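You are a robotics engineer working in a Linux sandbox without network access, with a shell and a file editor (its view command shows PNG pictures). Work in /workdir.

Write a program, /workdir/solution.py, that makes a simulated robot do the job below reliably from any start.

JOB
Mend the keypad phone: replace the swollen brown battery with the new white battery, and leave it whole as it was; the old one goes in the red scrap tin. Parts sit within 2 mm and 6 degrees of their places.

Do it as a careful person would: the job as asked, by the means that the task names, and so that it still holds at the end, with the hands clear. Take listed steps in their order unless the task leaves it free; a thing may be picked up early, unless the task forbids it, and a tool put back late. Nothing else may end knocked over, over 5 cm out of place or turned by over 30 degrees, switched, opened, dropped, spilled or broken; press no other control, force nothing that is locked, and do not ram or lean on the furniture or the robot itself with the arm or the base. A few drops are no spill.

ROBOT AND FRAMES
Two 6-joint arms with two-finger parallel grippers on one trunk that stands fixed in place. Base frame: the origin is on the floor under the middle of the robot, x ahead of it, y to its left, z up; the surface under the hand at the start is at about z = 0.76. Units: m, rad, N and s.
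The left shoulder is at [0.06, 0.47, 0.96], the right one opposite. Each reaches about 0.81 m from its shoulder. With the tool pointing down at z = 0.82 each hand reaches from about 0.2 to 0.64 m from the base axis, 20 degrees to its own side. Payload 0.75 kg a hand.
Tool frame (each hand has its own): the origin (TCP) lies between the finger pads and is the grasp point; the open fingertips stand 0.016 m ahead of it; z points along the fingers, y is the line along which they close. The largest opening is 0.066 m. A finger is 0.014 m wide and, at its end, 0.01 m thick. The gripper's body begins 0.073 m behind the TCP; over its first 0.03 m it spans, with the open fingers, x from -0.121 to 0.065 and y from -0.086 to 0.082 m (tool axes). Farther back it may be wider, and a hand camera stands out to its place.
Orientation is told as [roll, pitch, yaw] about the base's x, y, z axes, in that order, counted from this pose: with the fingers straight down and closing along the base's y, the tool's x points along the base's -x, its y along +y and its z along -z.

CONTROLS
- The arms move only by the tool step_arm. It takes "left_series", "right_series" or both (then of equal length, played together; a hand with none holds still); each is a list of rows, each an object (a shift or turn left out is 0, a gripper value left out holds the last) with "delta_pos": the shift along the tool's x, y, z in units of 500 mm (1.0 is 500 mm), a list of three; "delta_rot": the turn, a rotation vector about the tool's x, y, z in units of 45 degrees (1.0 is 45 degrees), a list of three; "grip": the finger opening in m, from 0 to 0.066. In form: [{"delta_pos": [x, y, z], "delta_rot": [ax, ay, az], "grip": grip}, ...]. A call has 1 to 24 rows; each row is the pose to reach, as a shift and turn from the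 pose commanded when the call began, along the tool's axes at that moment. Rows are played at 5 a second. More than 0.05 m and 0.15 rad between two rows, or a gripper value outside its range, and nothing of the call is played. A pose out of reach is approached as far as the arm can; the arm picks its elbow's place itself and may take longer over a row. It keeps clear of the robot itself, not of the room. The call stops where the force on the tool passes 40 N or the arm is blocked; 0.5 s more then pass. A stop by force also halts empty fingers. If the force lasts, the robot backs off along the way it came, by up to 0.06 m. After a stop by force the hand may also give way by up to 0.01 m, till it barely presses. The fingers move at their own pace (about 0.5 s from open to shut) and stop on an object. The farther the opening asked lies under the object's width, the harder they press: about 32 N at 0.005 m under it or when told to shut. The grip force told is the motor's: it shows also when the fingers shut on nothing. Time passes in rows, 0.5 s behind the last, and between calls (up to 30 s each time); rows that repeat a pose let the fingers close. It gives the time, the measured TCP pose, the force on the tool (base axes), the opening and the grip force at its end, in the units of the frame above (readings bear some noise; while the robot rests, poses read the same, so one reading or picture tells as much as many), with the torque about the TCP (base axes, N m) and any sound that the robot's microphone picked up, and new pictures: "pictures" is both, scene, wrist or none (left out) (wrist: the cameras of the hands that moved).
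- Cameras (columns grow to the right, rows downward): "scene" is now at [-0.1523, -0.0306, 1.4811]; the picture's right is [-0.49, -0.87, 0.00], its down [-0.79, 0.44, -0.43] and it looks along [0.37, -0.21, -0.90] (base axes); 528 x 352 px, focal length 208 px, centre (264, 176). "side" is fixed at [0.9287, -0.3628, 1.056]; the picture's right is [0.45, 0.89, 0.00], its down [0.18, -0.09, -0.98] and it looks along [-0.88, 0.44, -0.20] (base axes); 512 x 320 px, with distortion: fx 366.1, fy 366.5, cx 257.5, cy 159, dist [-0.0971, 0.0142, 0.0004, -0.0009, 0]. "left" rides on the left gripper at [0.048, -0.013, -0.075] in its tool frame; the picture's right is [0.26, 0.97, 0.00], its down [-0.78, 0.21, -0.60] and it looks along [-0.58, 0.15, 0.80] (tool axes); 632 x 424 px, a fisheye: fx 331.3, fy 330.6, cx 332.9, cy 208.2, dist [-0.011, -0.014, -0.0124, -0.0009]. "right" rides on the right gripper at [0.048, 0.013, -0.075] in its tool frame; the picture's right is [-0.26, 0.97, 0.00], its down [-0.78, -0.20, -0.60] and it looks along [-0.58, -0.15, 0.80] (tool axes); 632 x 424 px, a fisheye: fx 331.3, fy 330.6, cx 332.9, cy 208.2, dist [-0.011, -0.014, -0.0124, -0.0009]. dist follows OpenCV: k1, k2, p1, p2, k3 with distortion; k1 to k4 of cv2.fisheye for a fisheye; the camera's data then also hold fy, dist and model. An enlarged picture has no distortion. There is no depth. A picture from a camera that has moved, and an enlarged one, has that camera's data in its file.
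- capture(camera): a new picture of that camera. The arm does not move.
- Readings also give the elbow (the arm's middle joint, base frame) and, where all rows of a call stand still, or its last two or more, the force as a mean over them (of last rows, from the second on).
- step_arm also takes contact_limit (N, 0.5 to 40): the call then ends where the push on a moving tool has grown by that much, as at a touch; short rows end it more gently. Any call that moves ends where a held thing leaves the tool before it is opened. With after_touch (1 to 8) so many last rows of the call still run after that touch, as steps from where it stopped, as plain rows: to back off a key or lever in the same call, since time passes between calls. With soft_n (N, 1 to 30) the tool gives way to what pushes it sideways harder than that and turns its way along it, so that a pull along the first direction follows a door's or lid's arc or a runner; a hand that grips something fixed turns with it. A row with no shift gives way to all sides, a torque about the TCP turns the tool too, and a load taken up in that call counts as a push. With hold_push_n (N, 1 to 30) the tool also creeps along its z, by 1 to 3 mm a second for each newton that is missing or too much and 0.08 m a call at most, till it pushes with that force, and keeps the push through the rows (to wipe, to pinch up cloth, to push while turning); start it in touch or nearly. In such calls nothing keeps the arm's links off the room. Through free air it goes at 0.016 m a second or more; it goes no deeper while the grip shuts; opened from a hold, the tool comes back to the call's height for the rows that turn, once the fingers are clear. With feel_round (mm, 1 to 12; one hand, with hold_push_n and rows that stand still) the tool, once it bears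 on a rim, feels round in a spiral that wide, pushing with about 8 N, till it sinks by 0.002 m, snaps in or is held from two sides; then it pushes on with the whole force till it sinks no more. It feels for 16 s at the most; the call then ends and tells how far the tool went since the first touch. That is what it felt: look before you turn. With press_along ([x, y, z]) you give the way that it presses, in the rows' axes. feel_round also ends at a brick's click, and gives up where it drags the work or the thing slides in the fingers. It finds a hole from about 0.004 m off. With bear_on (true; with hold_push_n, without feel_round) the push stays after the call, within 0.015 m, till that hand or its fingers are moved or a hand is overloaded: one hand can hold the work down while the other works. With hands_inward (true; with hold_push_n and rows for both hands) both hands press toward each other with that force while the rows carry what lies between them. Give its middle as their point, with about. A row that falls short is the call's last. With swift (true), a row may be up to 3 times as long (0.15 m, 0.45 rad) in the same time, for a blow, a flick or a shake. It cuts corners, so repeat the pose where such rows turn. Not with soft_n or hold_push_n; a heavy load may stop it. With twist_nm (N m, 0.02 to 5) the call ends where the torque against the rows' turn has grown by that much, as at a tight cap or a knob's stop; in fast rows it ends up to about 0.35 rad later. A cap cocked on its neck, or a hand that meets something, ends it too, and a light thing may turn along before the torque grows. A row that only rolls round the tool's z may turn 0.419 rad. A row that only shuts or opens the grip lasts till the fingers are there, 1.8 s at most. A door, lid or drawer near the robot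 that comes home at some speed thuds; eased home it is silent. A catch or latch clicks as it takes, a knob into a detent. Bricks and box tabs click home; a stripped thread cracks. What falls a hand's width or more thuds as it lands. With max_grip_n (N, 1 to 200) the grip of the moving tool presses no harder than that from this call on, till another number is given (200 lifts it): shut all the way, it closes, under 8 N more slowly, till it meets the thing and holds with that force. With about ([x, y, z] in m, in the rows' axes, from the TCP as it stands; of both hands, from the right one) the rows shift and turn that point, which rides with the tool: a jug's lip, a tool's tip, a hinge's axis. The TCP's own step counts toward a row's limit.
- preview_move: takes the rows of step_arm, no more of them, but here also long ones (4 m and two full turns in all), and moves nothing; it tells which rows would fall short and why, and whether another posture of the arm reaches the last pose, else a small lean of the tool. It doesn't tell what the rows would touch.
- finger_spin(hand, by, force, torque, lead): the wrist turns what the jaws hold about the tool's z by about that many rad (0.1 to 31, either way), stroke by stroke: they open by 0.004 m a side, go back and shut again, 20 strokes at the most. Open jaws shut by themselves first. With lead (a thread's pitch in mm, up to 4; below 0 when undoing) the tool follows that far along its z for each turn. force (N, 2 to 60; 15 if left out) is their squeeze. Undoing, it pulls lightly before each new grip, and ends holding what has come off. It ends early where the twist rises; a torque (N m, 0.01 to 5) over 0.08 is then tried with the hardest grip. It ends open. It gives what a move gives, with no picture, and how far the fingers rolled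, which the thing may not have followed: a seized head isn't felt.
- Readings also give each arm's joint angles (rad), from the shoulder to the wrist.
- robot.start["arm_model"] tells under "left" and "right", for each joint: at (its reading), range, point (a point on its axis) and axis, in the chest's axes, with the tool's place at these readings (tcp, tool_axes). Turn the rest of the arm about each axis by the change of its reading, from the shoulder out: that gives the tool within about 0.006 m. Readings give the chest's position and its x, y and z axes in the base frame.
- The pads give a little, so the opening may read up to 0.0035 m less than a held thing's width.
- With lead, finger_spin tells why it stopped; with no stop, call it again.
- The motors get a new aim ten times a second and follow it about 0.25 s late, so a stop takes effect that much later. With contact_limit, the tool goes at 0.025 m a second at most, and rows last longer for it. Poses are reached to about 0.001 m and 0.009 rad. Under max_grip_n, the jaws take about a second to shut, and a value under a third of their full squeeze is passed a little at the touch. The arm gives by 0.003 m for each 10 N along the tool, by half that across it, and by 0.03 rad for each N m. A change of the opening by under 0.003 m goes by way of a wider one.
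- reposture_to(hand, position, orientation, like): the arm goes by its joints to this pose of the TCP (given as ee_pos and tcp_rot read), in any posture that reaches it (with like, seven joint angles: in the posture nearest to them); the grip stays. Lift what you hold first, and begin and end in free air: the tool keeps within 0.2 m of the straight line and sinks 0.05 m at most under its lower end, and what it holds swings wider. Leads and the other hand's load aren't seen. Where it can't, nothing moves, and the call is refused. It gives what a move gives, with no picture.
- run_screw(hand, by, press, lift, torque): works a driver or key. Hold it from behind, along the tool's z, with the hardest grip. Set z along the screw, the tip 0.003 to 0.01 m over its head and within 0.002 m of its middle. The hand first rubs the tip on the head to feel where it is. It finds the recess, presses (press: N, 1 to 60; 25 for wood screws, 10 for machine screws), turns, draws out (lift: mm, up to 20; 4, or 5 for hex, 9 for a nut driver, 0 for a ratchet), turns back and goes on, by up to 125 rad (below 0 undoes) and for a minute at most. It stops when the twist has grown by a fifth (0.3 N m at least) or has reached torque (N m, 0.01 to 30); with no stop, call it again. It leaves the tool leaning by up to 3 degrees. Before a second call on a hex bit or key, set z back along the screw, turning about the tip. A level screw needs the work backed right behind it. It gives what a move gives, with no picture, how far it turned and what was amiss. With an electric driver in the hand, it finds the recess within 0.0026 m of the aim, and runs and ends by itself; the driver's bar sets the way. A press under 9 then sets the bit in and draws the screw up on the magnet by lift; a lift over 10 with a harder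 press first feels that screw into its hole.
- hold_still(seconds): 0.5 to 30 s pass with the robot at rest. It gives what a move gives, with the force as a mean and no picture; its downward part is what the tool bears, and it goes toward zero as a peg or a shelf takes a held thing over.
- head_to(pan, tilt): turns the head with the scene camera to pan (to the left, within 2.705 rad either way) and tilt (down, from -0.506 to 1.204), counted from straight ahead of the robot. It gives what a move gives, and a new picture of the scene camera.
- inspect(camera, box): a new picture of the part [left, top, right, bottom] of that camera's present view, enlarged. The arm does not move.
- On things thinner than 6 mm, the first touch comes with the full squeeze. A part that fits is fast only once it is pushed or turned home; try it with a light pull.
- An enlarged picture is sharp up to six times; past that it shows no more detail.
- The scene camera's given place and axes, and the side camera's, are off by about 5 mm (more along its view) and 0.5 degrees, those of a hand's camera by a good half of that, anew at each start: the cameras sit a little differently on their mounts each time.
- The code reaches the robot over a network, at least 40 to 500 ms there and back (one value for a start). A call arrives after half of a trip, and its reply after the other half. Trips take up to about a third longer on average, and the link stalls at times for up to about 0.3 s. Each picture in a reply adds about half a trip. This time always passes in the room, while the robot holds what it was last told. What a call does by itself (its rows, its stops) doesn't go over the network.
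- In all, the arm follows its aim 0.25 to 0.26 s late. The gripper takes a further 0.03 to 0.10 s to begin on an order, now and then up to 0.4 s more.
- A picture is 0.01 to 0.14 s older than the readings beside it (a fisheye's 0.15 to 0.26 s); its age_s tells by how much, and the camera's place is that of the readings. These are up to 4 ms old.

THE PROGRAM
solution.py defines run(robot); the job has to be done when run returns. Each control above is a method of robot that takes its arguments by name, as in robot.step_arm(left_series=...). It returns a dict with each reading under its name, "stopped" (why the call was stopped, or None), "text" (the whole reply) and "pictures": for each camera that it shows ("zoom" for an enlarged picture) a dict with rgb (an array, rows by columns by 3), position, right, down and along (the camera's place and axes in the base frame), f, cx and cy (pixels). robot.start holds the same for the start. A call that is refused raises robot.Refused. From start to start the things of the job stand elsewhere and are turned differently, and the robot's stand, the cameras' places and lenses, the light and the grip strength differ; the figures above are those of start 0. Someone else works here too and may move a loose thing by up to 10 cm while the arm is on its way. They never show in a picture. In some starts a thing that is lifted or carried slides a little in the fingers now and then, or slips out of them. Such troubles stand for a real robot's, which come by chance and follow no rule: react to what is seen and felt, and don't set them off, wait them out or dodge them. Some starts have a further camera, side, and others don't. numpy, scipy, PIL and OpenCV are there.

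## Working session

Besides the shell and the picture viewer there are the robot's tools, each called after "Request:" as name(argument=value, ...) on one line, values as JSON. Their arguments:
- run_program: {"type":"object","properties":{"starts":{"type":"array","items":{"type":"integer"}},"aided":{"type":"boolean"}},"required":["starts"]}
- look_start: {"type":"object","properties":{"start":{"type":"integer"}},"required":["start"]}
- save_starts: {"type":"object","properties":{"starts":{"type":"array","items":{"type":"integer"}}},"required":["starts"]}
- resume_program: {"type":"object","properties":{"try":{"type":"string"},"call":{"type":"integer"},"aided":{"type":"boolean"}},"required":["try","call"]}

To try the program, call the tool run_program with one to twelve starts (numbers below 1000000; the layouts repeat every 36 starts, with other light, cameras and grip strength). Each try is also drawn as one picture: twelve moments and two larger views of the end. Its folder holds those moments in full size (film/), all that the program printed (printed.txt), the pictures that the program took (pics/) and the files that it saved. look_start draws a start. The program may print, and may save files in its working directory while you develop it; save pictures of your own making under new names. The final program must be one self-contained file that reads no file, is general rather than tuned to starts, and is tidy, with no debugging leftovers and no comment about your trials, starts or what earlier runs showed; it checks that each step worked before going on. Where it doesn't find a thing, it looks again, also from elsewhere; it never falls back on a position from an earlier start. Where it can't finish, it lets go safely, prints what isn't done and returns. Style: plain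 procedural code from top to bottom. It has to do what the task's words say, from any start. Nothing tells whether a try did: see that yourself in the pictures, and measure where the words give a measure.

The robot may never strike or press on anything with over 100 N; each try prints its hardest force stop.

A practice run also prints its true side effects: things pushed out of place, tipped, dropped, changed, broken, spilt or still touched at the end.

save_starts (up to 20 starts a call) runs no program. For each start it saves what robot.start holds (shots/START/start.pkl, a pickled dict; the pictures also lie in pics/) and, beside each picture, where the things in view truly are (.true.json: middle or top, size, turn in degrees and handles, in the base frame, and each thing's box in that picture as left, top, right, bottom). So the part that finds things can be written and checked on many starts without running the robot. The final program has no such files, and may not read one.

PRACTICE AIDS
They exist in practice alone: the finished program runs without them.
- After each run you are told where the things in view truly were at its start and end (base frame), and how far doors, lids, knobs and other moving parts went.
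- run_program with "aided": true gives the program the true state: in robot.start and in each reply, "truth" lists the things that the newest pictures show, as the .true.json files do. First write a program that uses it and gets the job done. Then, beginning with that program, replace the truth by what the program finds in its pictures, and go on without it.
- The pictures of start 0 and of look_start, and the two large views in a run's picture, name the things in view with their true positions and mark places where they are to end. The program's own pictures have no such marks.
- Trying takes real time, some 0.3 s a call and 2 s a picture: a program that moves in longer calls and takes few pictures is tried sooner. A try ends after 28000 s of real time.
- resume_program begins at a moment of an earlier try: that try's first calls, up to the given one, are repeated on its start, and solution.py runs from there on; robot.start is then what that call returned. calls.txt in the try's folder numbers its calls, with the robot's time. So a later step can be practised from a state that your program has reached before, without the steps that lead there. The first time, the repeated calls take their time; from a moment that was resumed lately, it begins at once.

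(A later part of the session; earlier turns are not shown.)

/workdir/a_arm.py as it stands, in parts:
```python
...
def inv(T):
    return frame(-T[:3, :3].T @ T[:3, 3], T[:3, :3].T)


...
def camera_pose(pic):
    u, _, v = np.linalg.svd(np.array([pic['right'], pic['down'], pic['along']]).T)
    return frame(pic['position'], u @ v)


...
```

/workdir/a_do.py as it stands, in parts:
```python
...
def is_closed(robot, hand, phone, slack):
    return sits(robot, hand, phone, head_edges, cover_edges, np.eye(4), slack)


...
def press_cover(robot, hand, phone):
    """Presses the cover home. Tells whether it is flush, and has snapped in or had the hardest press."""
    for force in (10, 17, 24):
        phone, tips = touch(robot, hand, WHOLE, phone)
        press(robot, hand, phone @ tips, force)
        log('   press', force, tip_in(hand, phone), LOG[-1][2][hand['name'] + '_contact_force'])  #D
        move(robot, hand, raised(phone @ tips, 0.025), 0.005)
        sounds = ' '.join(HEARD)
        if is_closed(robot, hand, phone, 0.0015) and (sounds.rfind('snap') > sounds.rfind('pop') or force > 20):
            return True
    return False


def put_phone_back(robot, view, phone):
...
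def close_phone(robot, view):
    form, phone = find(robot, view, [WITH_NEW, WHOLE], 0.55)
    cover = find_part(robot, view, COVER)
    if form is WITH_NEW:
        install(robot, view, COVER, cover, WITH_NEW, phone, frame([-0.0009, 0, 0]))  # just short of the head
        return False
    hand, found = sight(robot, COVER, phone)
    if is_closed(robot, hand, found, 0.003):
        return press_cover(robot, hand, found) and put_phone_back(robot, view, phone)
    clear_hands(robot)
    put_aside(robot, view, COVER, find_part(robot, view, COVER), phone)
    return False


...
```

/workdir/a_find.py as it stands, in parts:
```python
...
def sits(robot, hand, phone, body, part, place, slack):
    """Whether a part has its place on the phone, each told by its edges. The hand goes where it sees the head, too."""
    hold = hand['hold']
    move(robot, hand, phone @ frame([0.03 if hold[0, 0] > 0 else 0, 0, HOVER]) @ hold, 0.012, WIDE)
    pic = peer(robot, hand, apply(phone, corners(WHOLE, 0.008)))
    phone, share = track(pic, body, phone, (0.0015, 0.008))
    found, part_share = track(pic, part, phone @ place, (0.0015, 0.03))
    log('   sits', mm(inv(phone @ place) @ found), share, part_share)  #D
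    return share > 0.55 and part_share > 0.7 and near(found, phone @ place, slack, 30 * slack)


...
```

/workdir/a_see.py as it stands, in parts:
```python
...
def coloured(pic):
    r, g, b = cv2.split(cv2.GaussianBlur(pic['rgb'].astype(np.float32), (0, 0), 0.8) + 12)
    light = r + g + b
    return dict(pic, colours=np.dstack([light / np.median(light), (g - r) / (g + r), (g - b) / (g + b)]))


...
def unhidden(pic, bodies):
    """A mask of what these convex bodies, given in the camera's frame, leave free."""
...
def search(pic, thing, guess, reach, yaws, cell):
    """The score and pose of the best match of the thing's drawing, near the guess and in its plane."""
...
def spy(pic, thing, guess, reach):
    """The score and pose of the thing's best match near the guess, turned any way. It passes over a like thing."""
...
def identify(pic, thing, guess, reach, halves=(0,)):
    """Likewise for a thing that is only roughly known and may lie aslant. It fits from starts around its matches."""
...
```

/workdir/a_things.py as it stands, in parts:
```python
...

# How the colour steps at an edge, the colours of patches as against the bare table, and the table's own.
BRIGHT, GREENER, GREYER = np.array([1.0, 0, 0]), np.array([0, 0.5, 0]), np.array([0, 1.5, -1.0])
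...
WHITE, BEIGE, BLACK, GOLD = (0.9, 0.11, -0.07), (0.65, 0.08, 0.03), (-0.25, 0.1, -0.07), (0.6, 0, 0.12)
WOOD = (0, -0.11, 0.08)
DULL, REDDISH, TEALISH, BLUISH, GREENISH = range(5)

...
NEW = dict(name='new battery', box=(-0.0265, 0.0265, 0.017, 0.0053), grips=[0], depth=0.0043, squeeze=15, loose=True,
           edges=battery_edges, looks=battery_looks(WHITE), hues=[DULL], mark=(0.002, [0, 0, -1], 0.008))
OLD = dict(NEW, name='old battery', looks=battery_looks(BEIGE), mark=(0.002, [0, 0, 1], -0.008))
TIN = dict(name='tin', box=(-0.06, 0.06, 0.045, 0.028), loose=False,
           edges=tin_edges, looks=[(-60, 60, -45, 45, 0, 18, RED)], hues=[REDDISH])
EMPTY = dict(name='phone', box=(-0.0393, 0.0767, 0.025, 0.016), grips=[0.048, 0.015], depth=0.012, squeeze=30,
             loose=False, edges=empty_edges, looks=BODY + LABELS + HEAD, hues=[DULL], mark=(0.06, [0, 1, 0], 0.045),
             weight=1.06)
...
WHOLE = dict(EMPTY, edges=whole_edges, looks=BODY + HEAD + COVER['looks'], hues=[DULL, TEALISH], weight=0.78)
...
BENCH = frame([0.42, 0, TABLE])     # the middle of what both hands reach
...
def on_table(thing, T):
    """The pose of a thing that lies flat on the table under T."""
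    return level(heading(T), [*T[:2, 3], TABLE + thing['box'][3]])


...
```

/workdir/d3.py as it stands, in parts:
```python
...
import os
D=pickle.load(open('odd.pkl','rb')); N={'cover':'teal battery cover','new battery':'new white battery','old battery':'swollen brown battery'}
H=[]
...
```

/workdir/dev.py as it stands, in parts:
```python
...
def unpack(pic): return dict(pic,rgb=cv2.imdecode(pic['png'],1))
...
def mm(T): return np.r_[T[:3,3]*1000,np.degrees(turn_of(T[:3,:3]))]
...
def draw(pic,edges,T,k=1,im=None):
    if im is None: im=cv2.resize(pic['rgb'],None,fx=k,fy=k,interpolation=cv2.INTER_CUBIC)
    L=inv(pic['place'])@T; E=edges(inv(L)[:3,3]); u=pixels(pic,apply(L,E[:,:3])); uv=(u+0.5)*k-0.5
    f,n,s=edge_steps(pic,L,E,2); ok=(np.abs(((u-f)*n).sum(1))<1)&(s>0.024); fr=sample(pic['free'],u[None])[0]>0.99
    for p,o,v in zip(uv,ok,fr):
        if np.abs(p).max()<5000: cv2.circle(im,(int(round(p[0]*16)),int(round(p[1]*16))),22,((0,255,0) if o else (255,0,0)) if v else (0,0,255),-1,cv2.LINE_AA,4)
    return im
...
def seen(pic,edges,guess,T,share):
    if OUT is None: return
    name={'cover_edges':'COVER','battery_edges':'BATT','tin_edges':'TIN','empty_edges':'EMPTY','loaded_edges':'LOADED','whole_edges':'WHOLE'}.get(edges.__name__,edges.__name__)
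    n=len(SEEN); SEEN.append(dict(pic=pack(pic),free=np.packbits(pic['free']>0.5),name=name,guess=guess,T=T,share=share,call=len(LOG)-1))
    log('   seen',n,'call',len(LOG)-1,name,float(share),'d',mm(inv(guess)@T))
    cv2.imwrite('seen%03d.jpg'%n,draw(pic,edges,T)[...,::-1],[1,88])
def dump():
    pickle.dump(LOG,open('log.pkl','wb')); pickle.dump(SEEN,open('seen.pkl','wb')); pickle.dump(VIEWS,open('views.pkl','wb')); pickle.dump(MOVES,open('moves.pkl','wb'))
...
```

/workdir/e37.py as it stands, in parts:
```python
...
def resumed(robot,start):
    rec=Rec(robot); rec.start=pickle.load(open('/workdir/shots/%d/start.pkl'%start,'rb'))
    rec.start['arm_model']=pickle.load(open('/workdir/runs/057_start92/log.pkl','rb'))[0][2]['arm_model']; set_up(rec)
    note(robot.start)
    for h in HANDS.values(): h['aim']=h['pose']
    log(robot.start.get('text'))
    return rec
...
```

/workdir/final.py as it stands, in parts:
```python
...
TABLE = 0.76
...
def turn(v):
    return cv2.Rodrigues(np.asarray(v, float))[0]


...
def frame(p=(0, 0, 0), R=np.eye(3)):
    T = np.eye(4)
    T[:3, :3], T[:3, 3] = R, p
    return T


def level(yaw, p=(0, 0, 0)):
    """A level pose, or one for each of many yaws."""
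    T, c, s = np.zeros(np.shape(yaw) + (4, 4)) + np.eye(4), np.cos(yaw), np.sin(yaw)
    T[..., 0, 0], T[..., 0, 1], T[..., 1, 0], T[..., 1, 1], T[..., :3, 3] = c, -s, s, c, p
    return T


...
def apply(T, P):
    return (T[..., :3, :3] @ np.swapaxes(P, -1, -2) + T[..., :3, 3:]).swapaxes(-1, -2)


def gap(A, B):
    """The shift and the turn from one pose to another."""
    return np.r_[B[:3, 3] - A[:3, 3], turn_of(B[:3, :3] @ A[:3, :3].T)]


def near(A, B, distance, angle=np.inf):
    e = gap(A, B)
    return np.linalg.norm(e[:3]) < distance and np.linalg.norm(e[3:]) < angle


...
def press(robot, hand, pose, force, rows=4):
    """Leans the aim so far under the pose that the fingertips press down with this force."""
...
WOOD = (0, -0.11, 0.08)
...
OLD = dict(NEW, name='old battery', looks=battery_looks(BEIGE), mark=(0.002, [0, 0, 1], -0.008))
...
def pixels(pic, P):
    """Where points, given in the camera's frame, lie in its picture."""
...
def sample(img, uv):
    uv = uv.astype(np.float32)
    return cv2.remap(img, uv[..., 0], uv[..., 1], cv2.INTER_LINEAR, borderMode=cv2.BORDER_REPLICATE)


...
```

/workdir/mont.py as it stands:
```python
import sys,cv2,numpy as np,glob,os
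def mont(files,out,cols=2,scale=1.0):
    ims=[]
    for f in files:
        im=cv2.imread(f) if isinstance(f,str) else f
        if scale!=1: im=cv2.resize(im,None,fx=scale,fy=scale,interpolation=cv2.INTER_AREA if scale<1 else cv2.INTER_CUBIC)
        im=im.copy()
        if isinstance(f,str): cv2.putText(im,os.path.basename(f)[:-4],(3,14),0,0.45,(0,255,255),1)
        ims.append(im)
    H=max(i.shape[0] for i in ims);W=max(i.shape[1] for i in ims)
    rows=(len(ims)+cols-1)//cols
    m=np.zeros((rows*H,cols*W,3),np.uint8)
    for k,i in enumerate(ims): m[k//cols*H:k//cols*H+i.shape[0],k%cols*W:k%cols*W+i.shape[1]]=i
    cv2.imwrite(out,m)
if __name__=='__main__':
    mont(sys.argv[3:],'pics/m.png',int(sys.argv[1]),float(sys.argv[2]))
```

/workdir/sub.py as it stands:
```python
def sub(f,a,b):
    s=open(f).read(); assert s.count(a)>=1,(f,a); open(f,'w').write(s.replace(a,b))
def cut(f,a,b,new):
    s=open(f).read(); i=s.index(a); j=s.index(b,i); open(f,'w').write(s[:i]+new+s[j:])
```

```bash
cd /workdir; python3 - <<'EOF'
from sub import sub
import inspect
print(inspect.getsource(sub))
EOF
python3 - <<'EOF'
def rep(f,a,b):
    s=open(f).read(); assert s.count(a)==1,(f,a,s.count(a)); open(f,'w').write(s.replace(a,b))
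rep('/workdir/a_find.py','''    return share > 0.55 and part_share > 0.7 and near(found, phone @ place, slack, 30 * slack)
''','''    # Blur makes a bright part look larger, and so nearer: a miss along the line of sight counts half.
    miss, ray = gap(phone @ place, found), found[:3, 3] - pic['place'][:3, 3]
    miss[:3] -= 0.5 * ray * (ray @ miss[:3]) / (ray @ ray)
    return share > 0.55 and part_share > 0.7 and near(frame(miss[:3], turn(miss[3:])), np.eye(4), slack, 30 * slack)
''')
rep('/workdir/a_do.py','''    """Presses the cover home. Tells whether it is flush, and has snapped in or had the hardest press."""''',
'''    """Presses the cover home. Tells whether it has snapped in or, after the hardest press, is quite flush."""''')
rep('/workdir/a_do.py','''        if is_closed(robot, hand, phone, 0.0015) and (sounds.rfind('snap') > sounds.rfind('pop') or force > 20):
            return True
    return False
''','''        if sounds.rfind('snap') > sounds.rfind('pop'):
            return is_closed(robot, hand, phone, 0.003)
    return is_closed(robot, hand, phone, 0.0015)
''')
rep('/workdir/a_do.py','''    if is_closed(robot, hand, found, 0.003):
        return press_cover(robot, hand, found) and put_phone_back(robot, view, phone)
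''','''    if is_closed(robot, hand, found, 0.003) and press_cover(robot, hand, found):
        return put_phone_back(robot, view, phone)
''')
EOF
cat runs/058_start329/calls.txt | grep -n -E "head_to|reposture" | cut -d: -f2 | tr '\n' ';'; ls runs/058_start329/pics | grep png | sort -n | tr '\n' ' ' | sed 's/.png//g; s/_zoom//g'
```

```text
def sub(f,a,b):
    s=open(f).read(); assert s.count(a)>=1,(f,a); open(f,'w').write(s.replace(a,b))

2 4.0 s reposture_to;5 10.3 s reposture_to;7 13.1 s head_to;26 61.9 s reposture_to;27 63.1 s head_to;55 129.2 s reposture_to;65 156.8 s reposture_to;66 158.0 s head_to;68 171.8 s head_to;90 229.0 s reposture_to;91 230.2 s head_to;93 238.7 s head_to;99 261.9 s reposture_to;100 263.1 s head_to;106 285.5 s reposture_to;107 286.7 s head_to;113 317.3 s reposture_to;114 318.6 s head_to;120 353.9 s reposture_to;121 355.1 s head_to;140 401.2 s reposture_to;141 402.5 s head_to;169 471.7 s reposture_to;170 473.0 s head_to;178 495.8 s reposture_to;179 497.1 s head_to;217 577.7 s reposture_to;218 578.9 s head_to;236 622.1 s reposture_to;256 661.1 s reposture_to;257 662.4 s head_to;275 706.2 s reposture_to;276 707.5 s head_to;000_left 000_right 000_scene 000_side 003 007 008_scene 009 012 014 017 019 023 033_scene 034 037 039 042 049 052 054 056 059 070 084_scene 085 086_scene 087 090 092 094 097 101 103 105 113_scene 114 115_scene 116 119 123_scene 124 127 131_scene 132 135 139_scene 140 143 147_scene 148 150 153 155 157 160 169_scene 170 172 175 177 179 181 184 186 188 191 193 195 200_scene 201 203 205 209_scene 210 212 214 217 219 221 223 226 228 230 232 235 237 239 241 243 245 250_scene 251 253 255 258 260 266 271 273 275 277 279 283 291_scene 292 294 296 299 301 307 311_scene 312 
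```

```bash
cd /workdir; P=runs/058_start329/pics; python3 mont.py 4 0.56 $P/116_zoom.png $P/119_zoom.png $P/127_zoom.png $P/135_zoom.png $P/140_zoom.png $P/143_zoom.png $P/148_zoom.png $P/150_zoom.png
```

```text
(no output)
```

View /workdir/pics/m.png

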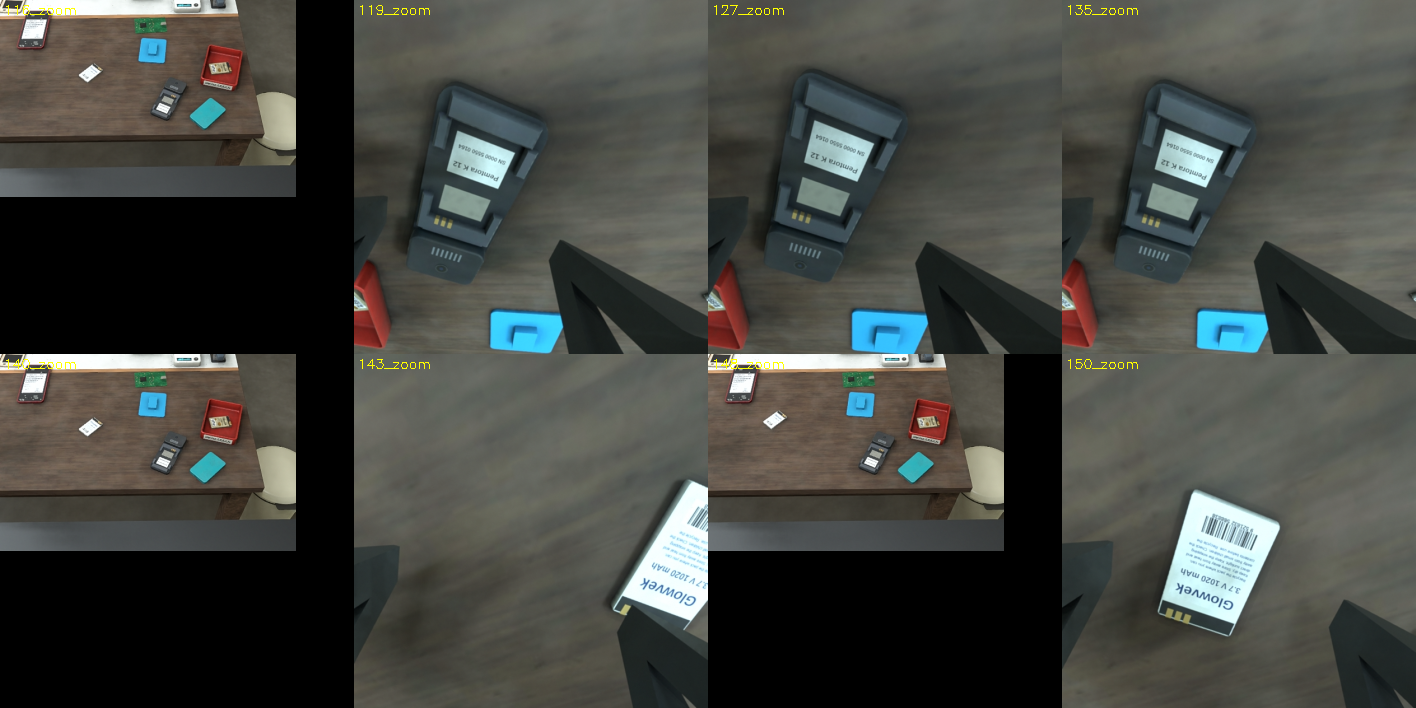

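```bash
cd /workdir; cat ld.py | head -30; cat > w1.py <<'EOF'
import json,sys
NOOUT=1
exec(''.join(open('/workdir/'+f).read() for f in 'a_arm.py a_things.py a_see.py a_find.py a_plan.py a_do.py dev.py'.split()))
def log(*a): pass
def load(p):
    d=json.load(open(p+'.json')); d['rgb']=cv2.imread(p+'.png')[...,::-1].copy(); d=coloured(d); d['place']=camera_pose(d); d['free']=unhidden(d,[]); return d
if __name__=='__main__':
    P='runs/058_start329/pics/'
    view=load(P+'116_zoom'); sc,T=spy(view,EMPTY,on_table(EMPTY,BENCH),0.28); print(sc,mm(T))
    for n in ('119','127','135'):
        pic=load(P+n+'_zoom')
        C=pic['colours']; print('median',np.median(C.reshape(-1,3),0), 'brown share',((C[...,1]<-0.045)&(C[...,1]>-0.22)).mean())
        s,F=search(pic,EMPTY,T,0.035,np.radians(np.arange(-15,16,3)),0.001); print(' search',s,mm(inv(T)@F))
        F,sh=identify(pic,EMPTY,T,0.035); print(' ident',sh,mm(inv(T)@F))
        cv2.imwrite('pics/w%s.png'%n,draw(pic,empty_edges,F)[...,::-1])
EOF
export OMP_NUM_THREADS=1; python3 w1.py
```

```text
import json,cv2,numpy as np
def load(f):
    d=json.load(open(f[:-4]+'.json')); d['rgb']=cv2.imread(f)[...,::-1].copy(); return d
def save(f,img): cv2.imwrite(f,np.clip(img,0,255).astype(np.uint8)[...,::-1] if img.ndim==3 else np.clip(img,0,255).astype(np.uint8))
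0.9265477 [367.23 -40.72 776.     0.     0.   -27.  ]
median [1.   0.01 0.03] brown share 0.001857675052074988
 search 0.17214715 [-19.56 -28.67   0.     0.     0.    -3.  ]
 ident 0 [0. 0. 0. 0. 0. 0.]
median [1.   0.01 0.03] brown share 0.0019553156545425413
 search 0.22428311 [-21.55 -27.54   0.     0.     0.    -6.  ]
 ident 0 [0. 0. 0. 0. 0. 0.]
median [1.   0.01 0.03] brown share 0.0018827111039897452
 search 0.20458615 [-19.82 -28.71   0.     0.     0.    -3.  ]
 ident 0 [0. 0. 0. 0. 0. 0.]
```

```bash
cd /workdir; cat > w2.py <<'EOF'
from w1 import *
import glob,os
for d in sorted(glob.glob('runs/05[789]_start*')):
    out=[]
    for f in sorted(glob.glob(d+'/pics/*_zoom.json'),key=lambda f:int(os.path.basename(f).split('_')[0]))[:120]:
        j=json.load(open(f)); 
        if j['position'][2]>1.05 or j['position'][2]>0.96: continue
        im=cv2.imread(f[:-5]+'.png')[::8,::8,::-1].astype(np.float32)+12
        r,g,b=cv2.split(im); c1=(g-r)/(g+r)
        out.append((np.percentile(c1[c1>-0.22],20) if (c1>-0.22).any() else np.nan,((c1<-0.045)&(c1>-0.22)).mean()))
    out=np.array(out); print(d[5:],len(out),'c1 p20: %.3f..%.3f'%(np.nanmin(out[:,0]),np.nanmax(out[:,0])),'brown share min %.2f, n<0.1: %d'%(out[:,1].min(),(out[:,1]<0.1).sum()))
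EOF
python3 w2.py
```

```text
057_start200 99 c1 p20: -0.080..-0.048 brown share min 0.22, n<0.1: 0
057_start201 92 c1 p20: -0.105..-0.044 brown share min 0.20, n<0.1: 0
057_start202 61 c1 p20: -0.096..-0.053 brown share min 0.24, n<0.1: 0
057_start203 89 c1 p20: -0.111..-0.061 brown share min 0.28, n<0.1: 0
057_start92 82 c1 p20: -0.111..-0.073 brown share min 0.26, n<0.1: 0
057_start93 92 c1 p20: -0.118..-0.050 brown share min 0.21, n<0.1: 0
057_start94 99 c1 p20: -0.093..-0.043 brown share min 0.20, n<0.1: 0
057_start95 98 c1 p20: -0.121..-0.076 brown share min 0.29, n<0.1: 0
057_start96 89 c1 p20: -0.110..-0.061 brown share min 0.25, n<0.1: 0
057_start97 90 c1 p20: -0.106..-0.070 brown share min 0.23, n<0.1: 0
057_start98 102 c1 p20: -0.108..-0.071 brown share min 0.27, n<0.1: 0
057_start99 81 c1 p20: -0.110..-0.058 brown share min 0.25, n<0.1: 0
058_start324 53 c1 p20: -0.127..-0.091 brown share min 0.41, n<0.1: 0
058_start325 63 c1 p20: -0.108..-0.063 brown share min 0.29, n<0.1: 0
058_start326 60 c1 p20: -0.094..-0.064 brown share min 0.28, n<0.1: 0
058_start327 82 c1 p20: -0.105..-0.061 brown share min 0.27, n<0.1: 0
058_start328 62 c1 p20: -0.129..-0.082 brown share min 0.27, n<0.1: 0
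058_start329 75 c1 p20: -0.080..0.016 brown share min 0.00, n<0.1: 14
058_start330 62 c1 p20: -0.123..-0.084 brown share min 0.26, n<0.1: 0
058_start331 47 c1 p20: -0.080..-0.041 brown share min 0.19, n<0.1: 0
058_start332 63 c1 p20: -0.103..-0.043 brown share min 0.19, n<0.1: 0
058_start333 100 c1 p20: -0.106..-0.072 brown share min 0.30, n<0.1: 0
058_start334 83 c1 p20: -0.075..-0.025 brown share min 0.03, n<0.1: 11
058_start335 65 c1 p20: -0.094..-0.043 brown share min 0.19, n<0.1: 0
059_start336 65 c1 p20: -0.108..-0.066 brown share min 0.29, n<0.1: 0
059_start337 98 c1 p20: -0.088..-0.053 brown share min 0.21, n<0.1: 0
059_start338 66 c1 p20: -0.109..-0.064 brown share min 0.30, n<0.1: 0
059_start339 48 c1 p20: -0.108..-0.044 brown share min 0.20, n<0.1: 0
059_start340 80 c1 p20: -0.103..-0.066 brown share min 0.29, n<0.1: 0
059_start341 75 c1 p20: -0.107..-0.065 brown share min 0.24, n<0.1: 0
059_start342 80 c1 p20: -0.117..-0.038 brown share min 0.15, n<0.1: 0
059_start343 64 c1 p20: -0.096..-0.062 brown share min 0.29, n<0.1: 0
059_start344 60 c1 p20: -0.105..-0.054 brown share min 0.21, n<0.1: 0
059_start345 67 c1 p20: -0.093..-0.043 brown share min 0.18, n<0.1: 0
059_start346 52 c1 p20: -0.107..-0.078 brown share min 0.35, n<0.1: 0
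059_start347 81 c1 p20: -0.108..-0.069 brown share min 0.31, n<0.1: 0
```

```bash
cd /workdir; ls shots | sort -n | tr '\n' ' '; cat > w3.py <<'EOF'
from w1 import *
import w1,glob,os
def variant(kind):
    def overhead(pic, plane, reach, cell):
        s = np.arange(-round(reach / cell), round(reach / cell) + 1) * cell
        x, y = np.meshgrid(s, s)
        uv = pixels(pic, apply(inv(pic['place']) @ plane, np.dstack([x, y, 0 * x])))
        blur = 0.4 * np.linalg.norm(np.diff(uv[len(s) // 2, len(s) // 2:][:2], axis=0))
        C = sample(cv2.GaussianBlur(pic['colours'], (0, 0), np.clip(blur, 0.3, 8)), uv)
        C[..., 0] = np.log(C[..., 0])
        shown = sample(pic['free'], uv) > 0.99
        if kind==0:
            brown = shown & (C[..., 1] < -0.045) & (C[..., 1] > -0.22)
            C -= np.median(C[brown], 0) if brown.sum() > 50 else np.float32(WOOD)
        else:
            dull = C[shown & (C[..., 1] > -0.22) & (C[...,1]<0.1)]
            C -= np.median(dull[dull[:,1] <= max(-0.045,np.percentile(dull[:,1],kind))], 0) if len(dull) > 50 else np.float32(WOOD)
        return C * shown[..., None], shown
    w1.overhead=overhead
if __name__=='__main__':
  P='runs/058_start329/pics/'
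  for kind in (0,30,50,70):
    variant(kind); print('kind',kind)
    view=load(P+'116_zoom'); sc,T=spy(view,EMPTY,on_table(EMPTY,BENCH),0.28); print(sc,mm(T))
    for n in ('119','127','135'):
        pic=load(P+n+'_zoom')
        s,F=search(pic,EMPTY,T,0.035,np.radians(np.arange(-15,16,3)),0.001); print(' search',s,mm(inv(T)@F),end='')
        F,sh=identify(pic,EMPTY,T,0.035); print(' ident',sh,mm(inv(T)@F))
        cv2.imwrite('pics/w%s.png'%n,draw(pic,empty_edges,F)[...,::-1])
EOF
export OMP_NUM_THREADS=1; python3 w3.py
```

```text
0 1 2 3 4 5 6 7 8 9 10 11 12 13 14 15 16 17 18 19 20 21 22 23 24 25 26 27 28 29 30 31 32 33 34 35 337 kind 0
0.9265477 [367.23 -40.72 776.     0.     0.   -27.  ]
 search 0.17214715 [-19.56 -28.67   0.     0.     0.    -3.  ] ident 0 [0. 0. 0. 0. 0. 0.]
 search 0.22428311 [-21.55 -27.54   0.     0.     0.    -6.  ] ident 0 [0. 0. 0. 0. 0. 0.]
 search 0.20458615 [-19.82 -28.71   0.     0.     0.    -3.  ] ident 0 [0. 0. 0. 0. 0. 0.]
kind 30
0.9265477 [367.23 -40.72 776.     0.     0.   -27.  ]
 search 0.7771271 [ 3.98  0.14  0.    0.    0.   -3.  ] ident 0.8125 [ 2.57 -0.47  1.66  2.55 -0.86 -3.51]
 search 0.77766407 [ 4.6   0.59  0.    0.    0.   -3.  ] ident 0.8179347826086957 [ 2.47 -0.06  1.78  2.59 -0.84 -3.6 ]
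 search 0.78191143 [ 3.77  1.1   0.    0.    0.   -3.  ] ident 0.8152173913043478 [ 2.11  0.25  2.19  2.47 -0.73 -3.49]
kind 50
0.9265477 [367.23 -40.72 776.     0.     0.   -27.  ]
 search 0.7808126 [ 3.98  0.14  0.    0.    0.   -3.  ] ident 0.8125 [ 2.57 -0.47  1.66  2.55 -0.86 -3.51]
 search 0.781098 [ 4.6   0.59  0.    0.    0.   -3.  ] ident 0.8179347826086957 [ 2.47 -0.06  1.78  2.59 -0.84 -3.6 ]
 search 0.78541476 [ 3.77  1.1   0.    0.    0.   -3.  ] ident 0.8152173913043478 [ 2.11  0.25  2.19  2.47 -0.73 -3.49]
kind 70
0.9265477 [367.23 -40.72 776.     0.     0.   -27.  ]
 search 0.7811427 [ 3.98  0.14  0.    0.    0.   -3.  ] ident 0.8125 [ 2.57 -0.47  1.66  2.55 -0.86 -3.51]
 search 0.7811783 [ 4.6   0.59  0.    0.    0.   -3.  ] ident 0.8179347826086957 [ 2.47 -0.06  1.78  2.59 -0.84 -3.6 ]
 search 0.78563476 [ 3.77  1.1   0.    0.    0.   -3.  ] ident 0.8152173913043478 [ 2.11  0.25  2.19  2.47 -0.73 -3.49]
```

Request:
save_starts(starts=[500,501,502,503,504,505,506,507,508,509,510,511,512,513,514,515,516,517,518,519])

```text
shots/500: start.pkl, pics/000_scene.true.json, pics/000_right.true.json, pics/000_left.true.json, pics/000_side.true.json
shots/501: start.pkl, pics/000_scene.true.json, pics/000_right.true.json, pics/000_left.true.json, pics/000_side.true.json
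shots/502: start.pkl, pics/000_scene.true.json, pics/000_right.true.json, pics/000_left.true.json, pics/000_side.true.json
shots/503: start.pkl, pics/000_scene.true.json, pics/000_right.true.json, pics/000_left.true.json, pics/000_side.true.json
shots/504: start.pkl, pics/000_scene.true.json, pics/000_right.true.json, pics/000_left.true.json, pics/000_side.true.json
shots/505: start.pkl, pics/000_scene.true.json, pics/000_right.true.json, pics/000_left.true.json, pics/000_side.true.json
shots/506: start.pkl, pics/000_scene.true.json, pics/000_right.true.json, pics/000_left.true.json, pics/000_side.true.json
shots/507: start.pkl, pics/000_scene.true.json, pics/000_right.true.json, pics/000_left.true.json, pics/000_side.true.json
shots/508: start.pkl, pics/000_scene.true.json, pics/000_right.true.json, pics/000_left.true.json, pics/000_side.true.json
shots/509: start.pkl, pics/000_scene.true.json, pics/000_right.true.json, pics/000_left.true.json, pics/000_side.true.json
shots/510: start.pkl, pics/000_scene.true.json, pics/000_right.true.json, pics/000_left.true.json, pics/000_side.true.json
shots/511: start.pkl, pics/000_scene.true.json, pics/000_right.true.json, pics/000_left.true.json, pics/000_side.true.json
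shots/512: start.pkl, pics/000_scene.true.json, pics/000_right.true.json, pics/000_left.true.json, pics/000_side.true.json
shots/513: start.pkl, pics/000_scene.true.json, pics/000_right.true.json, pics/000_left.true.json, pics/000_side.true.json
shots/514: start.pkl, pics/000_scene.true.json, pics/000_right.true.json, pics/000_left.true.json, pics/000_side.true.json
shots/515: start.pkl, pics/000_scene.true.json, pics/000_right.true.json, pics/000_left.true.json, pics/000_side.true.json
shots/516: start.pkl, pics/000_scene.true.json, pics/000_right.true.json, pics/000_left.true.json, pics/000_side.true.json
shots/517: start.pkl, pics/000_scene.true.json, pics/000_right.true.json, pics/000_left.true.json, pics/000_side.true.json
shots/518: start.pkl, pics/000_scene.true.json, pics/000_right.true.json, pics/000_left.true.json, pics/000_side.true.json
shots/519: start.pkl, pics/000_scene.true.json, pics/000_right.true.json, pics/000_left.true.json, pics/000_side.true.json
```

Request:
save_starts(starts=[520,521,522,523,524,525,526,527,528,529,530,531,532,533,534,535,536,537,538,539])

```text
shots/520: start.pkl, pics/000_scene.true.json, pics/000_right.true.json, pics/000_left.true.json, pics/000_side.true.json
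shots/521: start.pkl, pics/000_scene.true.json, pics/000_right.true.json, pics/000_left.true.json, pics/000_side.true.json
shots/522: start.pkl, pics/000_scene.true.json, pics/000_right.true.json, pics/000_left.true.json, pics/000_side.true.json
shots/523: start.pkl, pics/000_scene.true.json, pics/000_right.true.json, pics/000_left.true.json, pics/000_side.true.json
shots/524: start.pkl, pics/000_scene.true.json, pics/000_right.true.json, pics/000_left.true.json, pics/000_side.true.json
shots/525: start.pkl, pics/000_scene.true.json, pics/000_right.true.json, pics/000_left.true.json, pics/000_side.true.json
shots/526: start.pkl, pics/000_scene.true.json, pics/000_right.true.json, pics/000_left.true.json, pics/000_side.true.json
shots/527: start.pkl, pics/000_scene.true.json, pics/000_right.true.json, pics/000_left.true.json, pics/000_side.true.json
shots/528: start.pkl, pics/000_scene.true.json, pics/000_right.true.json, pics/000_left.true.json, pics/000_side.true.json
shots/529: start.pkl, pics/000_scene.true.json, pics/000_right.true.json, pics/000_left.true.json, pics/000_side.true.json
shots/530: start.pkl, pics/000_scene.true.json, pics/000_right.true.json, pics/000_left.true.json, pics/000_side.true.json
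shots/531: start.pkl, pics/000_scene.true.json, pics/000_right.true.json, pics/000_left.true.json, pics/000_side.true.json
shots/532: start.pkl, pics/000_scene.true.json, pics/000_right.true.json, pics/000_left.true.json, pics/000_side.true.json
shots/533: start.pkl, pics/000_scene.true.json, pics/000_right.true.json, pics/000_left.true.json, pics/000_side.true.json
shots/534: start.pkl, pics/000_scene.true.json, pics/000_right.true.json, pics/000_left.true.json, pics/000_side.true.json
shots/535: start.pkl, pics/000_scene.true.json, pics/000_right.true.json, pics/000_left.true.json, pics/000_side.true.json
shots/536: start.pkl, pics/000_scene.true.json, pics/000_right.true.json, pics/000_left.true.json, pics/000_side.true.json
shots/537: start.pkl, pics/000_scene.true.json, pics/000_right.true.json, pics/000_left.true.json, pics/000_side.true.json
shots/538: start.pkl, pics/000_scene.true.json, pics/000_right.true.json, pics/000_left.true.json, pics/000_side.true.json
shots/539: start.pkl, pics/000_scene.true.json, pics/000_right.true.json, pics/000_left.true.json, pics/000_side.true.json
```

```bash
cd /workdir; cat > w4.py <<'EOF'
from w1 import *
import glob,os
rows={}
files=sorted(glob.glob('shots/*/pics/000_scene.json'))+sorted(glob.glob('runs/0[3-5]*/pics/000_scene.json'))
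seenst=set()
for f in files:
    st=int(f.split('/')[1].split('start')[-1])
    if st in seenst: continue
    seenst.add(st)
    for cam in ('scene','left','right'):
        pic=load(f.replace('scene',cam)[:-5])
        x,y=np.meshgrid(np.arange(0.26,0.52,0.005),np.arange(-0.15,0.4,0.005))
        P=apply(inv(pic['place']),np.dstack([x,y,0*x+TABLE])); uv=pixels(pic,P)
        ok=(sample(pic['free'],uv)>0.99)&(P[...,2]>0.05)
        C=sample(pic['colours'],uv)[ok]; L=sample(pic['rgb'].mean(2).astype(np.float32),uv)[ok]
        k=(C[:,1]>-0.22)&(L>25)
        if k.sum()<300: continue
        C=C[k]; L=L[k]; m=C[:,1]<=np.percentile(C[:,1],50)
        rows.setdefault(cam,[]).append([st,*np.median(C[m],0)[1:],np.median(L[m])])
for cam,r in rows.items():
    r=np.array(r); print(cam,len(r)); np.set_printoptions(precision=3)
    print(np.percentile(r[:,1:],[0,3,10,50,90,97,100],axis=0).T)
    print(' greyest',r[np.argsort(-r[:,1])[:5],0],' reddest',r[np.argsort(r[:,1])[:5],0])
EOF
python3 w4.py
```

```text
scene 134
[[ -0.137  -0.125  -0.113  -0.095  -0.069  -0.066  -0.062]
 [  0.039   0.048   0.057   0.078   0.099   0.105   0.114]
 [ 49.532  57.147  60.083  70.429  88.785  95.519 116.422]]
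 greyest [537. 330.  35. 507.  10.]  reddest [530. 340. 504. 527.  11.]
left 134
[[ -0.133  -0.117  -0.108  -0.087  -0.061  -0.046   0.004]
 [  0.027   0.039   0.052   0.072   0.093   0.108   0.119]
 [ 61.306  79.194  84.06   98.604 118.946 126.38  155.881]]
 greyest [329.  75. 507. 327. 334.]  reddest [ 32.   0. 502.   7.  16.]
right 134
[[ -0.123  -0.11   -0.103  -0.085  -0.06   -0.05   -0.041]
 [  0.004   0.028   0.048   0.065   0.091   0.099   0.118]
 [ 60.759  64.807  68.712  85.857 103.014 114.299 131.234]]
 greyest [518.  69.  34. 501. 507.]  reddest [ 22.   9.   7.  93. 538.]
```

```bash
cd /workdir; python3 - <<'EOF'
def rep(f,a,b):
    s=open(f).read(); assert s.count(a)==1,(f,a,s.count(a)); open(f,'w').write(s.replace(a,b))
rep('/workdir/a_see.py','''    brown = shown & (C[..., 1] < -0.045) & (C[..., 1] > -0.22)
    C -= np.median(C[brown], 0) if brown.sum() > 50 else np.float32(WOOD)
''','''    # The table is what shows brown or, under a colour cast, the brownest third of all that is not red.
    rest = C[shown & (C[..., 1] > -0.22)]
    if len(rest):
        C -= np.median(rest[rest[:, 1] <= max(-0.045, np.percentile(rest[:, 1], 33))], 0)
''')
rep('/workdir/a_things.py','''WOOD = (0, -0.11, 0.08)
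''','')
rep('/workdir/a_things.py','''# How the colour steps at an edge, the colours of patches as against the bare table, and the table's own.''',
'''# How the colour steps at an edge, and the colours of patches as against the bare table.''')
EOF
cat > w5.py <<'EOF'
from w3 import *
new=w1.overhead
def cast(pic,g): return coloured(dict(pic,rgb=np.clip(pic['rgb']*np.array(g),0,255).astype(np.uint8)))
for d in sorted(glob.glob('runs/05[89]_start*'))[int(sys.argv[1])::2]:
    fs=sorted(glob.glob(d+'/pics/*_scene.json'),key=lambda f:int(os.path.basename(f).split('_')[0]))
    n=int(os.path.basename(fs[1]).split('_')[0])+1
    pic=load(d+'/pics/%03d_zoom'%n); row=d[9:]
    for th in (WHOLE,NEW,TIN):
        variant(0); s0,T0=spy(pic,th,on_table(th,BENCH),0.28); w1.overhead=new; row+=' | %.2f'%s0
        for g in ((1,1,1),(0.8,1,1.1),(1.15,1,0.9)):
            s,T=spy(cast(pic,g),th,on_table(th,BENCH),0.28); row+=' %.2f%s'%(s,'' if np.linalg.norm(gap(T0,T)[:3])<0.004 else '!')
    print(row,flush=True)
EOF
export OMP_NUM_THREADS=1; python3 w5.py 0 > o0.txt & python3 w5.py 1 > o1.txt; wait; cat o0.txt o1.txt
```

```text
start324 | 0.73 0.73 0.72 0.73 | 0.91 0.91 0.91 0.92 | 0.77 0.77 0.76 0.77
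start326 | 0.72 0.72 0.72 0.72 | 0.92 0.92 0.91 0.92 | 0.79 0.79 0.78 0.79
start328 | 0.70 0.70 0.70 0.70 | 0.92 0.92 0.92 0.93 | 0.76 0.76 0.75 0.77
start330 | 0.71 0.71 0.70 0.70 | 0.88 0.88 0.88 0.87 | 0.80 0.80 0.79 0.80
start332 | 0.72 0.72 0.72 0.72 | 0.90 0.90 0.90 0.91 | 0.76 0.76 0.75 0.76
start334 | 0.72 0.72 0.72 0.72 | 0.91 0.91 0.88 0.91 | 0.76 0.76 0.75 0.76
start336 | 0.73 0.73 0.73 0.73 | 0.93 0.93 0.93 0.93 | 0.87 0.87 0.86 0.87
start338 | 0.69 0.69 0.68 0.69 | 0.81 0.81 0.80 0.83 | 0.69 0.69 0.67 0.69
start340 | 0.73 0.73 0.73 0.73 | 0.91 0.91 0.91 0.91 | 0.76 0.76 0.75 0.77
start342 | 0.70 0.70 0.70 0.70 | 0.89 0.89 0.89 0.88 | 0.78 0.78 0.76 0.78
start344 | 0.70 0.70 0.69 0.70 | 0.91 0.91 0.91 0.91 | 0.74 0.74 0.73 0.74
start346 | 0.71 0.71 0.71 0.71 | 0.92 0.92 0.92 0.93 | 0.80 0.80 0.80 0.81
start325 | 0.72 0.72 0.71 0.72 | 0.91 0.91 0.90 0.92 | 0.75 0.75 0.74 0.76
start327 | 0.69 0.69 0.68 0.69 | 0.82 0.82 0.80 0.83 | 0.76 0.76 0.74 0.76
start329 | 0.70 0.70 0.70 0.70 | 0.90 0.90 0.89 0.92 | 0.73 0.73 0.72 0.74
start331 | 0.69 0.69 0.69 0.69 | 0.84 0.84 0.82 0.85 | 0.77 0.77 0.76 0.78
start333 | 0.71 0.71 0.71 0.71 | 0.88 0.88 0.88 0.89 | 0.81 0.81 0.80 0.81
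start335 | 0.70 0.70 0.69 0.70 | 0.86 0.86 0.83 0.87 | 0.75 0.75 0.74 0.76
start337 | 0.71 0.71 0.71 0.71 | 0.91 0.91 0.89 0.92 | 0.83 0.83 0.83 0.84
start339 | 0.71 0.71 0.70 0.71 | 0.90 0.90 0.88 0.90 | 0.74 0.74 0.73 0.75
start341 | 0.73 0.73 0.73 0.73 | 0.92 0.92 0.90 0.92 | 0.87 0.87 0.86 0.88
start343 | 0.72 0.72 0.71 0.72 | 0.94 0.94 0.94 0.95 | 0.77 0.77 0.76 0.77
start345 | 0.71 0.71 0.70 0.71 | 0.91 0.91 0.90 0.92 | 0.76 0.76 0.75 0.77
start347 | 0.72 0.72 0.72 0.72 | 0.91 0.91 0.91 0.92 | 0.78 0.78 0.77 0.78
```

```bash
cd /workdir; cat > w6.py <<'EOF'
from w1 import *
import glob,re
np.set_printoptions(precision=3)
R=[]
for d in sorted(glob.glob('runs/04[1-9]_start*')+glob.glob('runs/057_start*'))[int(sys.argv[1])::2]:
    try: S=pickle.load(open(d+'/seen.pkl','rb'))
    except Exception: continue
    step=None; L=open(d+'/out.txt').read().split('\n'); last=-1
    for i,l in enumerate(L):
        if re.match(r'^(scrap|fit|open|close)',l): step=l[:3]
        m=re.match(r'   seen (\d+) call (\d+) BATT ([\d.]+)',l)
        if m and float(m[3])>0.8 and step in('scr','fit') and L[i-1].startswith('   spy'):
            s=S[int(m[1])]; pic=coloured(unpack(s['pic'])); pic['free']=np.unpackbits(s['free'])[:pic['rgb'][...,0].size].reshape(pic['rgb'].shape[:2]).astype(np.float32)
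            C=overhead(pic,s['T']@frame([0.002,0,0]),0.1,0.002)[0][45:56,45:56].reshape(-1,3)
            uv=pixels(pic,apply(inv(pic['place'])@s['T'],np.array([[[x,y,0] for x in np.linspace(-.008,.012,9) for y in np.linspace(-.01,.01,9)]])))
            raw=np.median(sample(pic['rgb'],uv)[0],0)
            R.append((d[5:],int(m[1]),step,np.median(C,0),raw))
pickle.dump(R,open('r%s.pkl'%sys.argv[1],'wb'))
EOF
export OMP_NUM_THREADS=1; python3 w6.py 0 & python3 w6.py 1; wait; python3 - <<'EOF'
import pickle,numpy as np
np.set_printoptions(precision=3,suppress=True,linewidth=200)
R=pickle.load(open('/workdir/r0.pkl','rb'))+pickle.load(open('/workdir/r1.pkl','rb'))
for st in('scr','fit'):
    r=[x for x in R if x[2]==st]; A=np.array([np.r_[x[3],x[4]] for x in r]); print(st,len(r)); print(np.percentile(A,[0,3,10,50,90,97,100],axis=0).T)
    for k in np.argsort(A[:,2]*(1 if st=='scr' else -1))[:6]: print('  ',r[k])
EOF
python3 mont.py 3 0.7 shots/518/pics/000_right.png shots/507/pics/000_left.png runs/058_start329/pics/000_left.png
```

```text
scr 44
[[ -0.053   0.056   0.327   0.573   0.733   0.786   0.859]
 [  0.      0.026   0.042   0.052   0.06    0.063   0.064]
 [  0.      0.021   0.024   0.036   0.055   0.059   0.066]
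 [ 57.    107.87  121.8   152.5   194.7   210.2   224.   ]
 [ 56.     93.45  109.5   143.5   175.7   192.07  204.   ]
 [ 52.     66.87   81.9   110.5   140.    156.68  167.   ]]
   ('049_start91', 41, 'scr', array([0., 0., 0.], dtype=float32), array([57., 56., 52.]))
   ('057_start201', 30, 'scr', array([0.859, 0.05 , 0.02 ], dtype=float32), array([195., 180., 151.]))
   ('049_start88', 67, 'scr', array([0.781, 0.058, 0.023], dtype=float32), array([162., 144., 114.]))
   ('049_start88', 52, 'scr', array([0.788, 0.058, 0.024], dtype=float32), array([156., 138., 111.]))
   ('057_start97', 46, 'scr', array([0.708, 0.064, 0.024], dtype=float32), array([168., 157., 125.]))
   ('057_start97', 58, 'scr', array([0.74 , 0.063, 0.025], dtype=float32), array([144., 132., 102.]))
fit 89
[[  0.528   0.668   0.725   0.9     1.049   1.111   1.196]
 [  0.071   0.077   0.08    0.089   0.102   0.105   0.115]
 [ -0.104  -0.088  -0.083  -0.064  -0.05   -0.04   -0.029]
 [161.    172.64  192.2   230.    254.    254.36  255.   ]
 [159.    173.92  192.4   231.    254.    255.    255.   ]
 [141.    163.92  175.6   227.    255.    255.    255.   ]]
   ('057_start202', 38, 'fit', array([ 0.776,  0.078, -0.029], dtype=float32), array([248., 253., 255.]))
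   ('057_start202', 27, 'fit', array([ 0.694,  0.083, -0.03 ], dtype=float32), array([241., 248., 255.]))
   ('048_start50', 31, 'fit', array([ 0.528,  0.085, -0.037], dtype=float32), array([172., 163., 141.]))
   ('048_start50', 26, 'fit', array([ 0.658,  0.084, -0.042], dtype=float32), array([193., 184., 162.]))
   ('048_start76', 28, 'fit', array([ 0.603,  0.083, -0.043], dtype=float32), array([177., 172., 165.]))
   ('048_start76', 43, 'fit', array([ 0.769,  0.081, -0.048], dtype=float32), array([219., 216., 208.]))
```

View /workdir/pics/m.png

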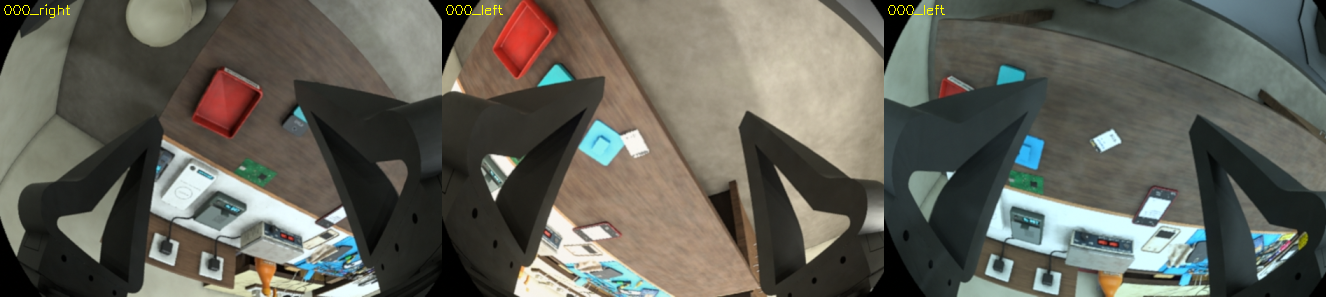

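```bash
cd /workdir; cat > w7.py <<'EOF'
from w1 import *
import glob,re
R=[]
for d in sorted(glob.glob('runs/04[5-9]_start*')+glob.glob('runs/057_start*'))[int(sys.argv[1])::2]:
    try: G=pickle.load(open(d+'/log.pkl','rb'))
    except Exception: continue
    for c,(n,k,o,_) in enumerate(G):
        if n=='inspect' and k['camera']=='scene' and 'truth' in o:
            pic=coloured(unpack(o['pictures']['zoom'])); pic['place']=camera_pose(pic); pic['free']=unhidden(pic,[])
            tr={t['name']:t for t in o['truth']}
            for name,th in(('new white battery',NEW),('swollen brown battery',OLD)):
                if name not in tr or tr[name]['tilt']>20: continue
                t=tr[name]; cv=tr.get('teal battery cover')
                if cv and np.hypot(*np.subtract(cv['centre'],t['centre'])[:2])<0.05: continue
                T=level(np.radians(t['yaw']+90),[*t['centre'][:2],t['centre'][2]+0.0025])
                s,T=search(pic,th,T,0.014,[0],0.001)
                if s<0.35: continue
                C=overhead(pic,T@frame([0.002,0,0]),0.1,0.002)[0][45:56,45:56].reshape(-1,3)
                R.append((d[5:],c,name[:3],np.median(C,0),s))
pickle.dump(R,open('s%s.pkl'%sys.argv[1],'wb'))
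EOF
export OMP_NUM_THREADS=1; python3 w7.py 0 & python3 w7.py 1; wait; python3 - <<'EOF'
import pickle,numpy as np
np.set_printoptions(precision=3,suppress=True,linewidth=200)
L=lambda p:pickle.load(open('/workdir/%s0.pkl'%p,'rb'))+pickle.load(open('/workdir/%s1.pkl'%p,'rb'))
for R,sts in((L('s'),('swo','new')),(L('r'),('scr','fit'))):
  for st in sts:
    r=[x for x in R if x[2]==st and x[3].any()]; A=np.array([x[3] for x in r]); print(st,len(r))
    if st in('swo','new'): print(np.percentile(A,[0,3,10,50,90,97,100],axis=0).T)
    for w in([0,0,-1],[0.02,0,-1],[0.04,0,-1],[0.06,0,-1]): print('  ',w,np.percentile(A@w,[0,1,3,50,97,99,100]))
EOF
```

```text
swo 691
[[0.48  0.523 0.553 0.618 0.649 0.662 0.677]
 [0.043 0.049 0.051 0.056 0.061 0.081 0.083]
 [0.007 0.03  0.032 0.038 0.042 0.043 0.048]]
   [0, 0, -1] [-0.048 -0.046 -0.043 -0.038 -0.03  -0.029 -0.007]
   [0.02, 0, -1] [-0.036 -0.034 -0.031 -0.026 -0.018 -0.017  0.003]
   [0.04, 0, -1] [-0.024 -0.022 -0.02  -0.014 -0.005 -0.004  0.013]
   [0.06, 0, -1] [-0.013 -0.011 -0.009 -0.001  0.008  0.009  0.023]
new 789
[[ 0.519  0.739  0.79   0.953  1.013  1.031  1.099]
 [ 0.059  0.075  0.084  0.098  0.121  0.124  0.147]
 [-0.111 -0.111 -0.093 -0.078 -0.062 -0.053 -0.045]]
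   [0, 0, -1] [0.045 0.047 0.053 0.078 0.111 0.111 0.111]
   [0.02, 0, -1] [0.064 0.066 0.072 0.096 0.127 0.127 0.127]
   [0.04, 0, -1] [0.083 0.083 0.085 0.115 0.142 0.142 0.143]
   [0.06, 0, -1] [0.093 0.095 0.104 0.135 0.158 0.158 0.158]
scr 43
   [0, 0, -1] [-0.066 -0.064 -0.059 -0.036 -0.023 -0.021 -0.02 ]
   [0.02, 0, -1] [-0.067 -0.061 -0.053 -0.025 -0.007 -0.004 -0.002]
   [0.04, 0, -1] [-0.068 -0.059 -0.047 -0.012  0.008  0.012  0.015]
   [0.06, 0, -1] [-0.069 -0.058 -0.042 -0.002  0.024  0.029  0.032]
fit 89
   [0, 0, -1] [0.029 0.03  0.04  0.064 0.088 0.09  0.104]
   [0.02, 0, -1] [0.044 0.045 0.052 0.083 0.107 0.11  0.123]
   [0.04, 0, -1] [0.058 0.058 0.065 0.102 0.127 0.131 0.141]
   [0.06, 0, -1] [0.069 0.072 0.078 0.12  0.147 0.151 0.16 ]
```

```bash
cd /workdir; python3 - <<'EOF'
def rep(f,a,b):
    s=open(f).read(); assert s.count(a)==1,(f,a,s.count(a)); open(f,'w').write(s.replace(a,b))
rep('/workdir/a_things.py','mark=(0.002, [0, 0, -1], 0.008)','mark=(0.002, [0.04, 0, -1], 0.028)')
rep('/workdir/a_things.py','mark=(0.002, [0, 0, 1], -0.008)','mark=(0.002, [-0.04, 0, 1], -0.028)')
EOF
cat > w8.py <<'EOF'
import sys,glob,os,cv2,json,numpy as np
d=sys.argv[1]; fs=sorted(glob.glob(d+'/pics/*_scene.png'),key=lambda f:int(os.path.basename(f).split('_')[0]))[1:]
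out=[]
for f in fs:
    n=int(os.path.basename(f).split('_')[0])+1; p=d+'/pics/%03d_zoom.png'%n
    im=cv2.imread(p)
    if im is None: continue
    im=cv2.resize(im,(420,280),interpolation=cv2.INTER_AREA)[:200,60:400].copy(); cv2.putText(im,str(n),(2,190),0,0.6,(0,255,255),1); out.append(im)
out=out[int(sys.argv[2]):int(sys.argv[3])]
while len(out)%4: out.append(out[0]*0)
cv2.imwrite('pics/m.png',np.vstack([np.hstack(out[k:k+4]) for k in range(0,len(out),4)]))
EOF
python3 w8.py runs/058_start333 0 20
```

```text
(no output)
```

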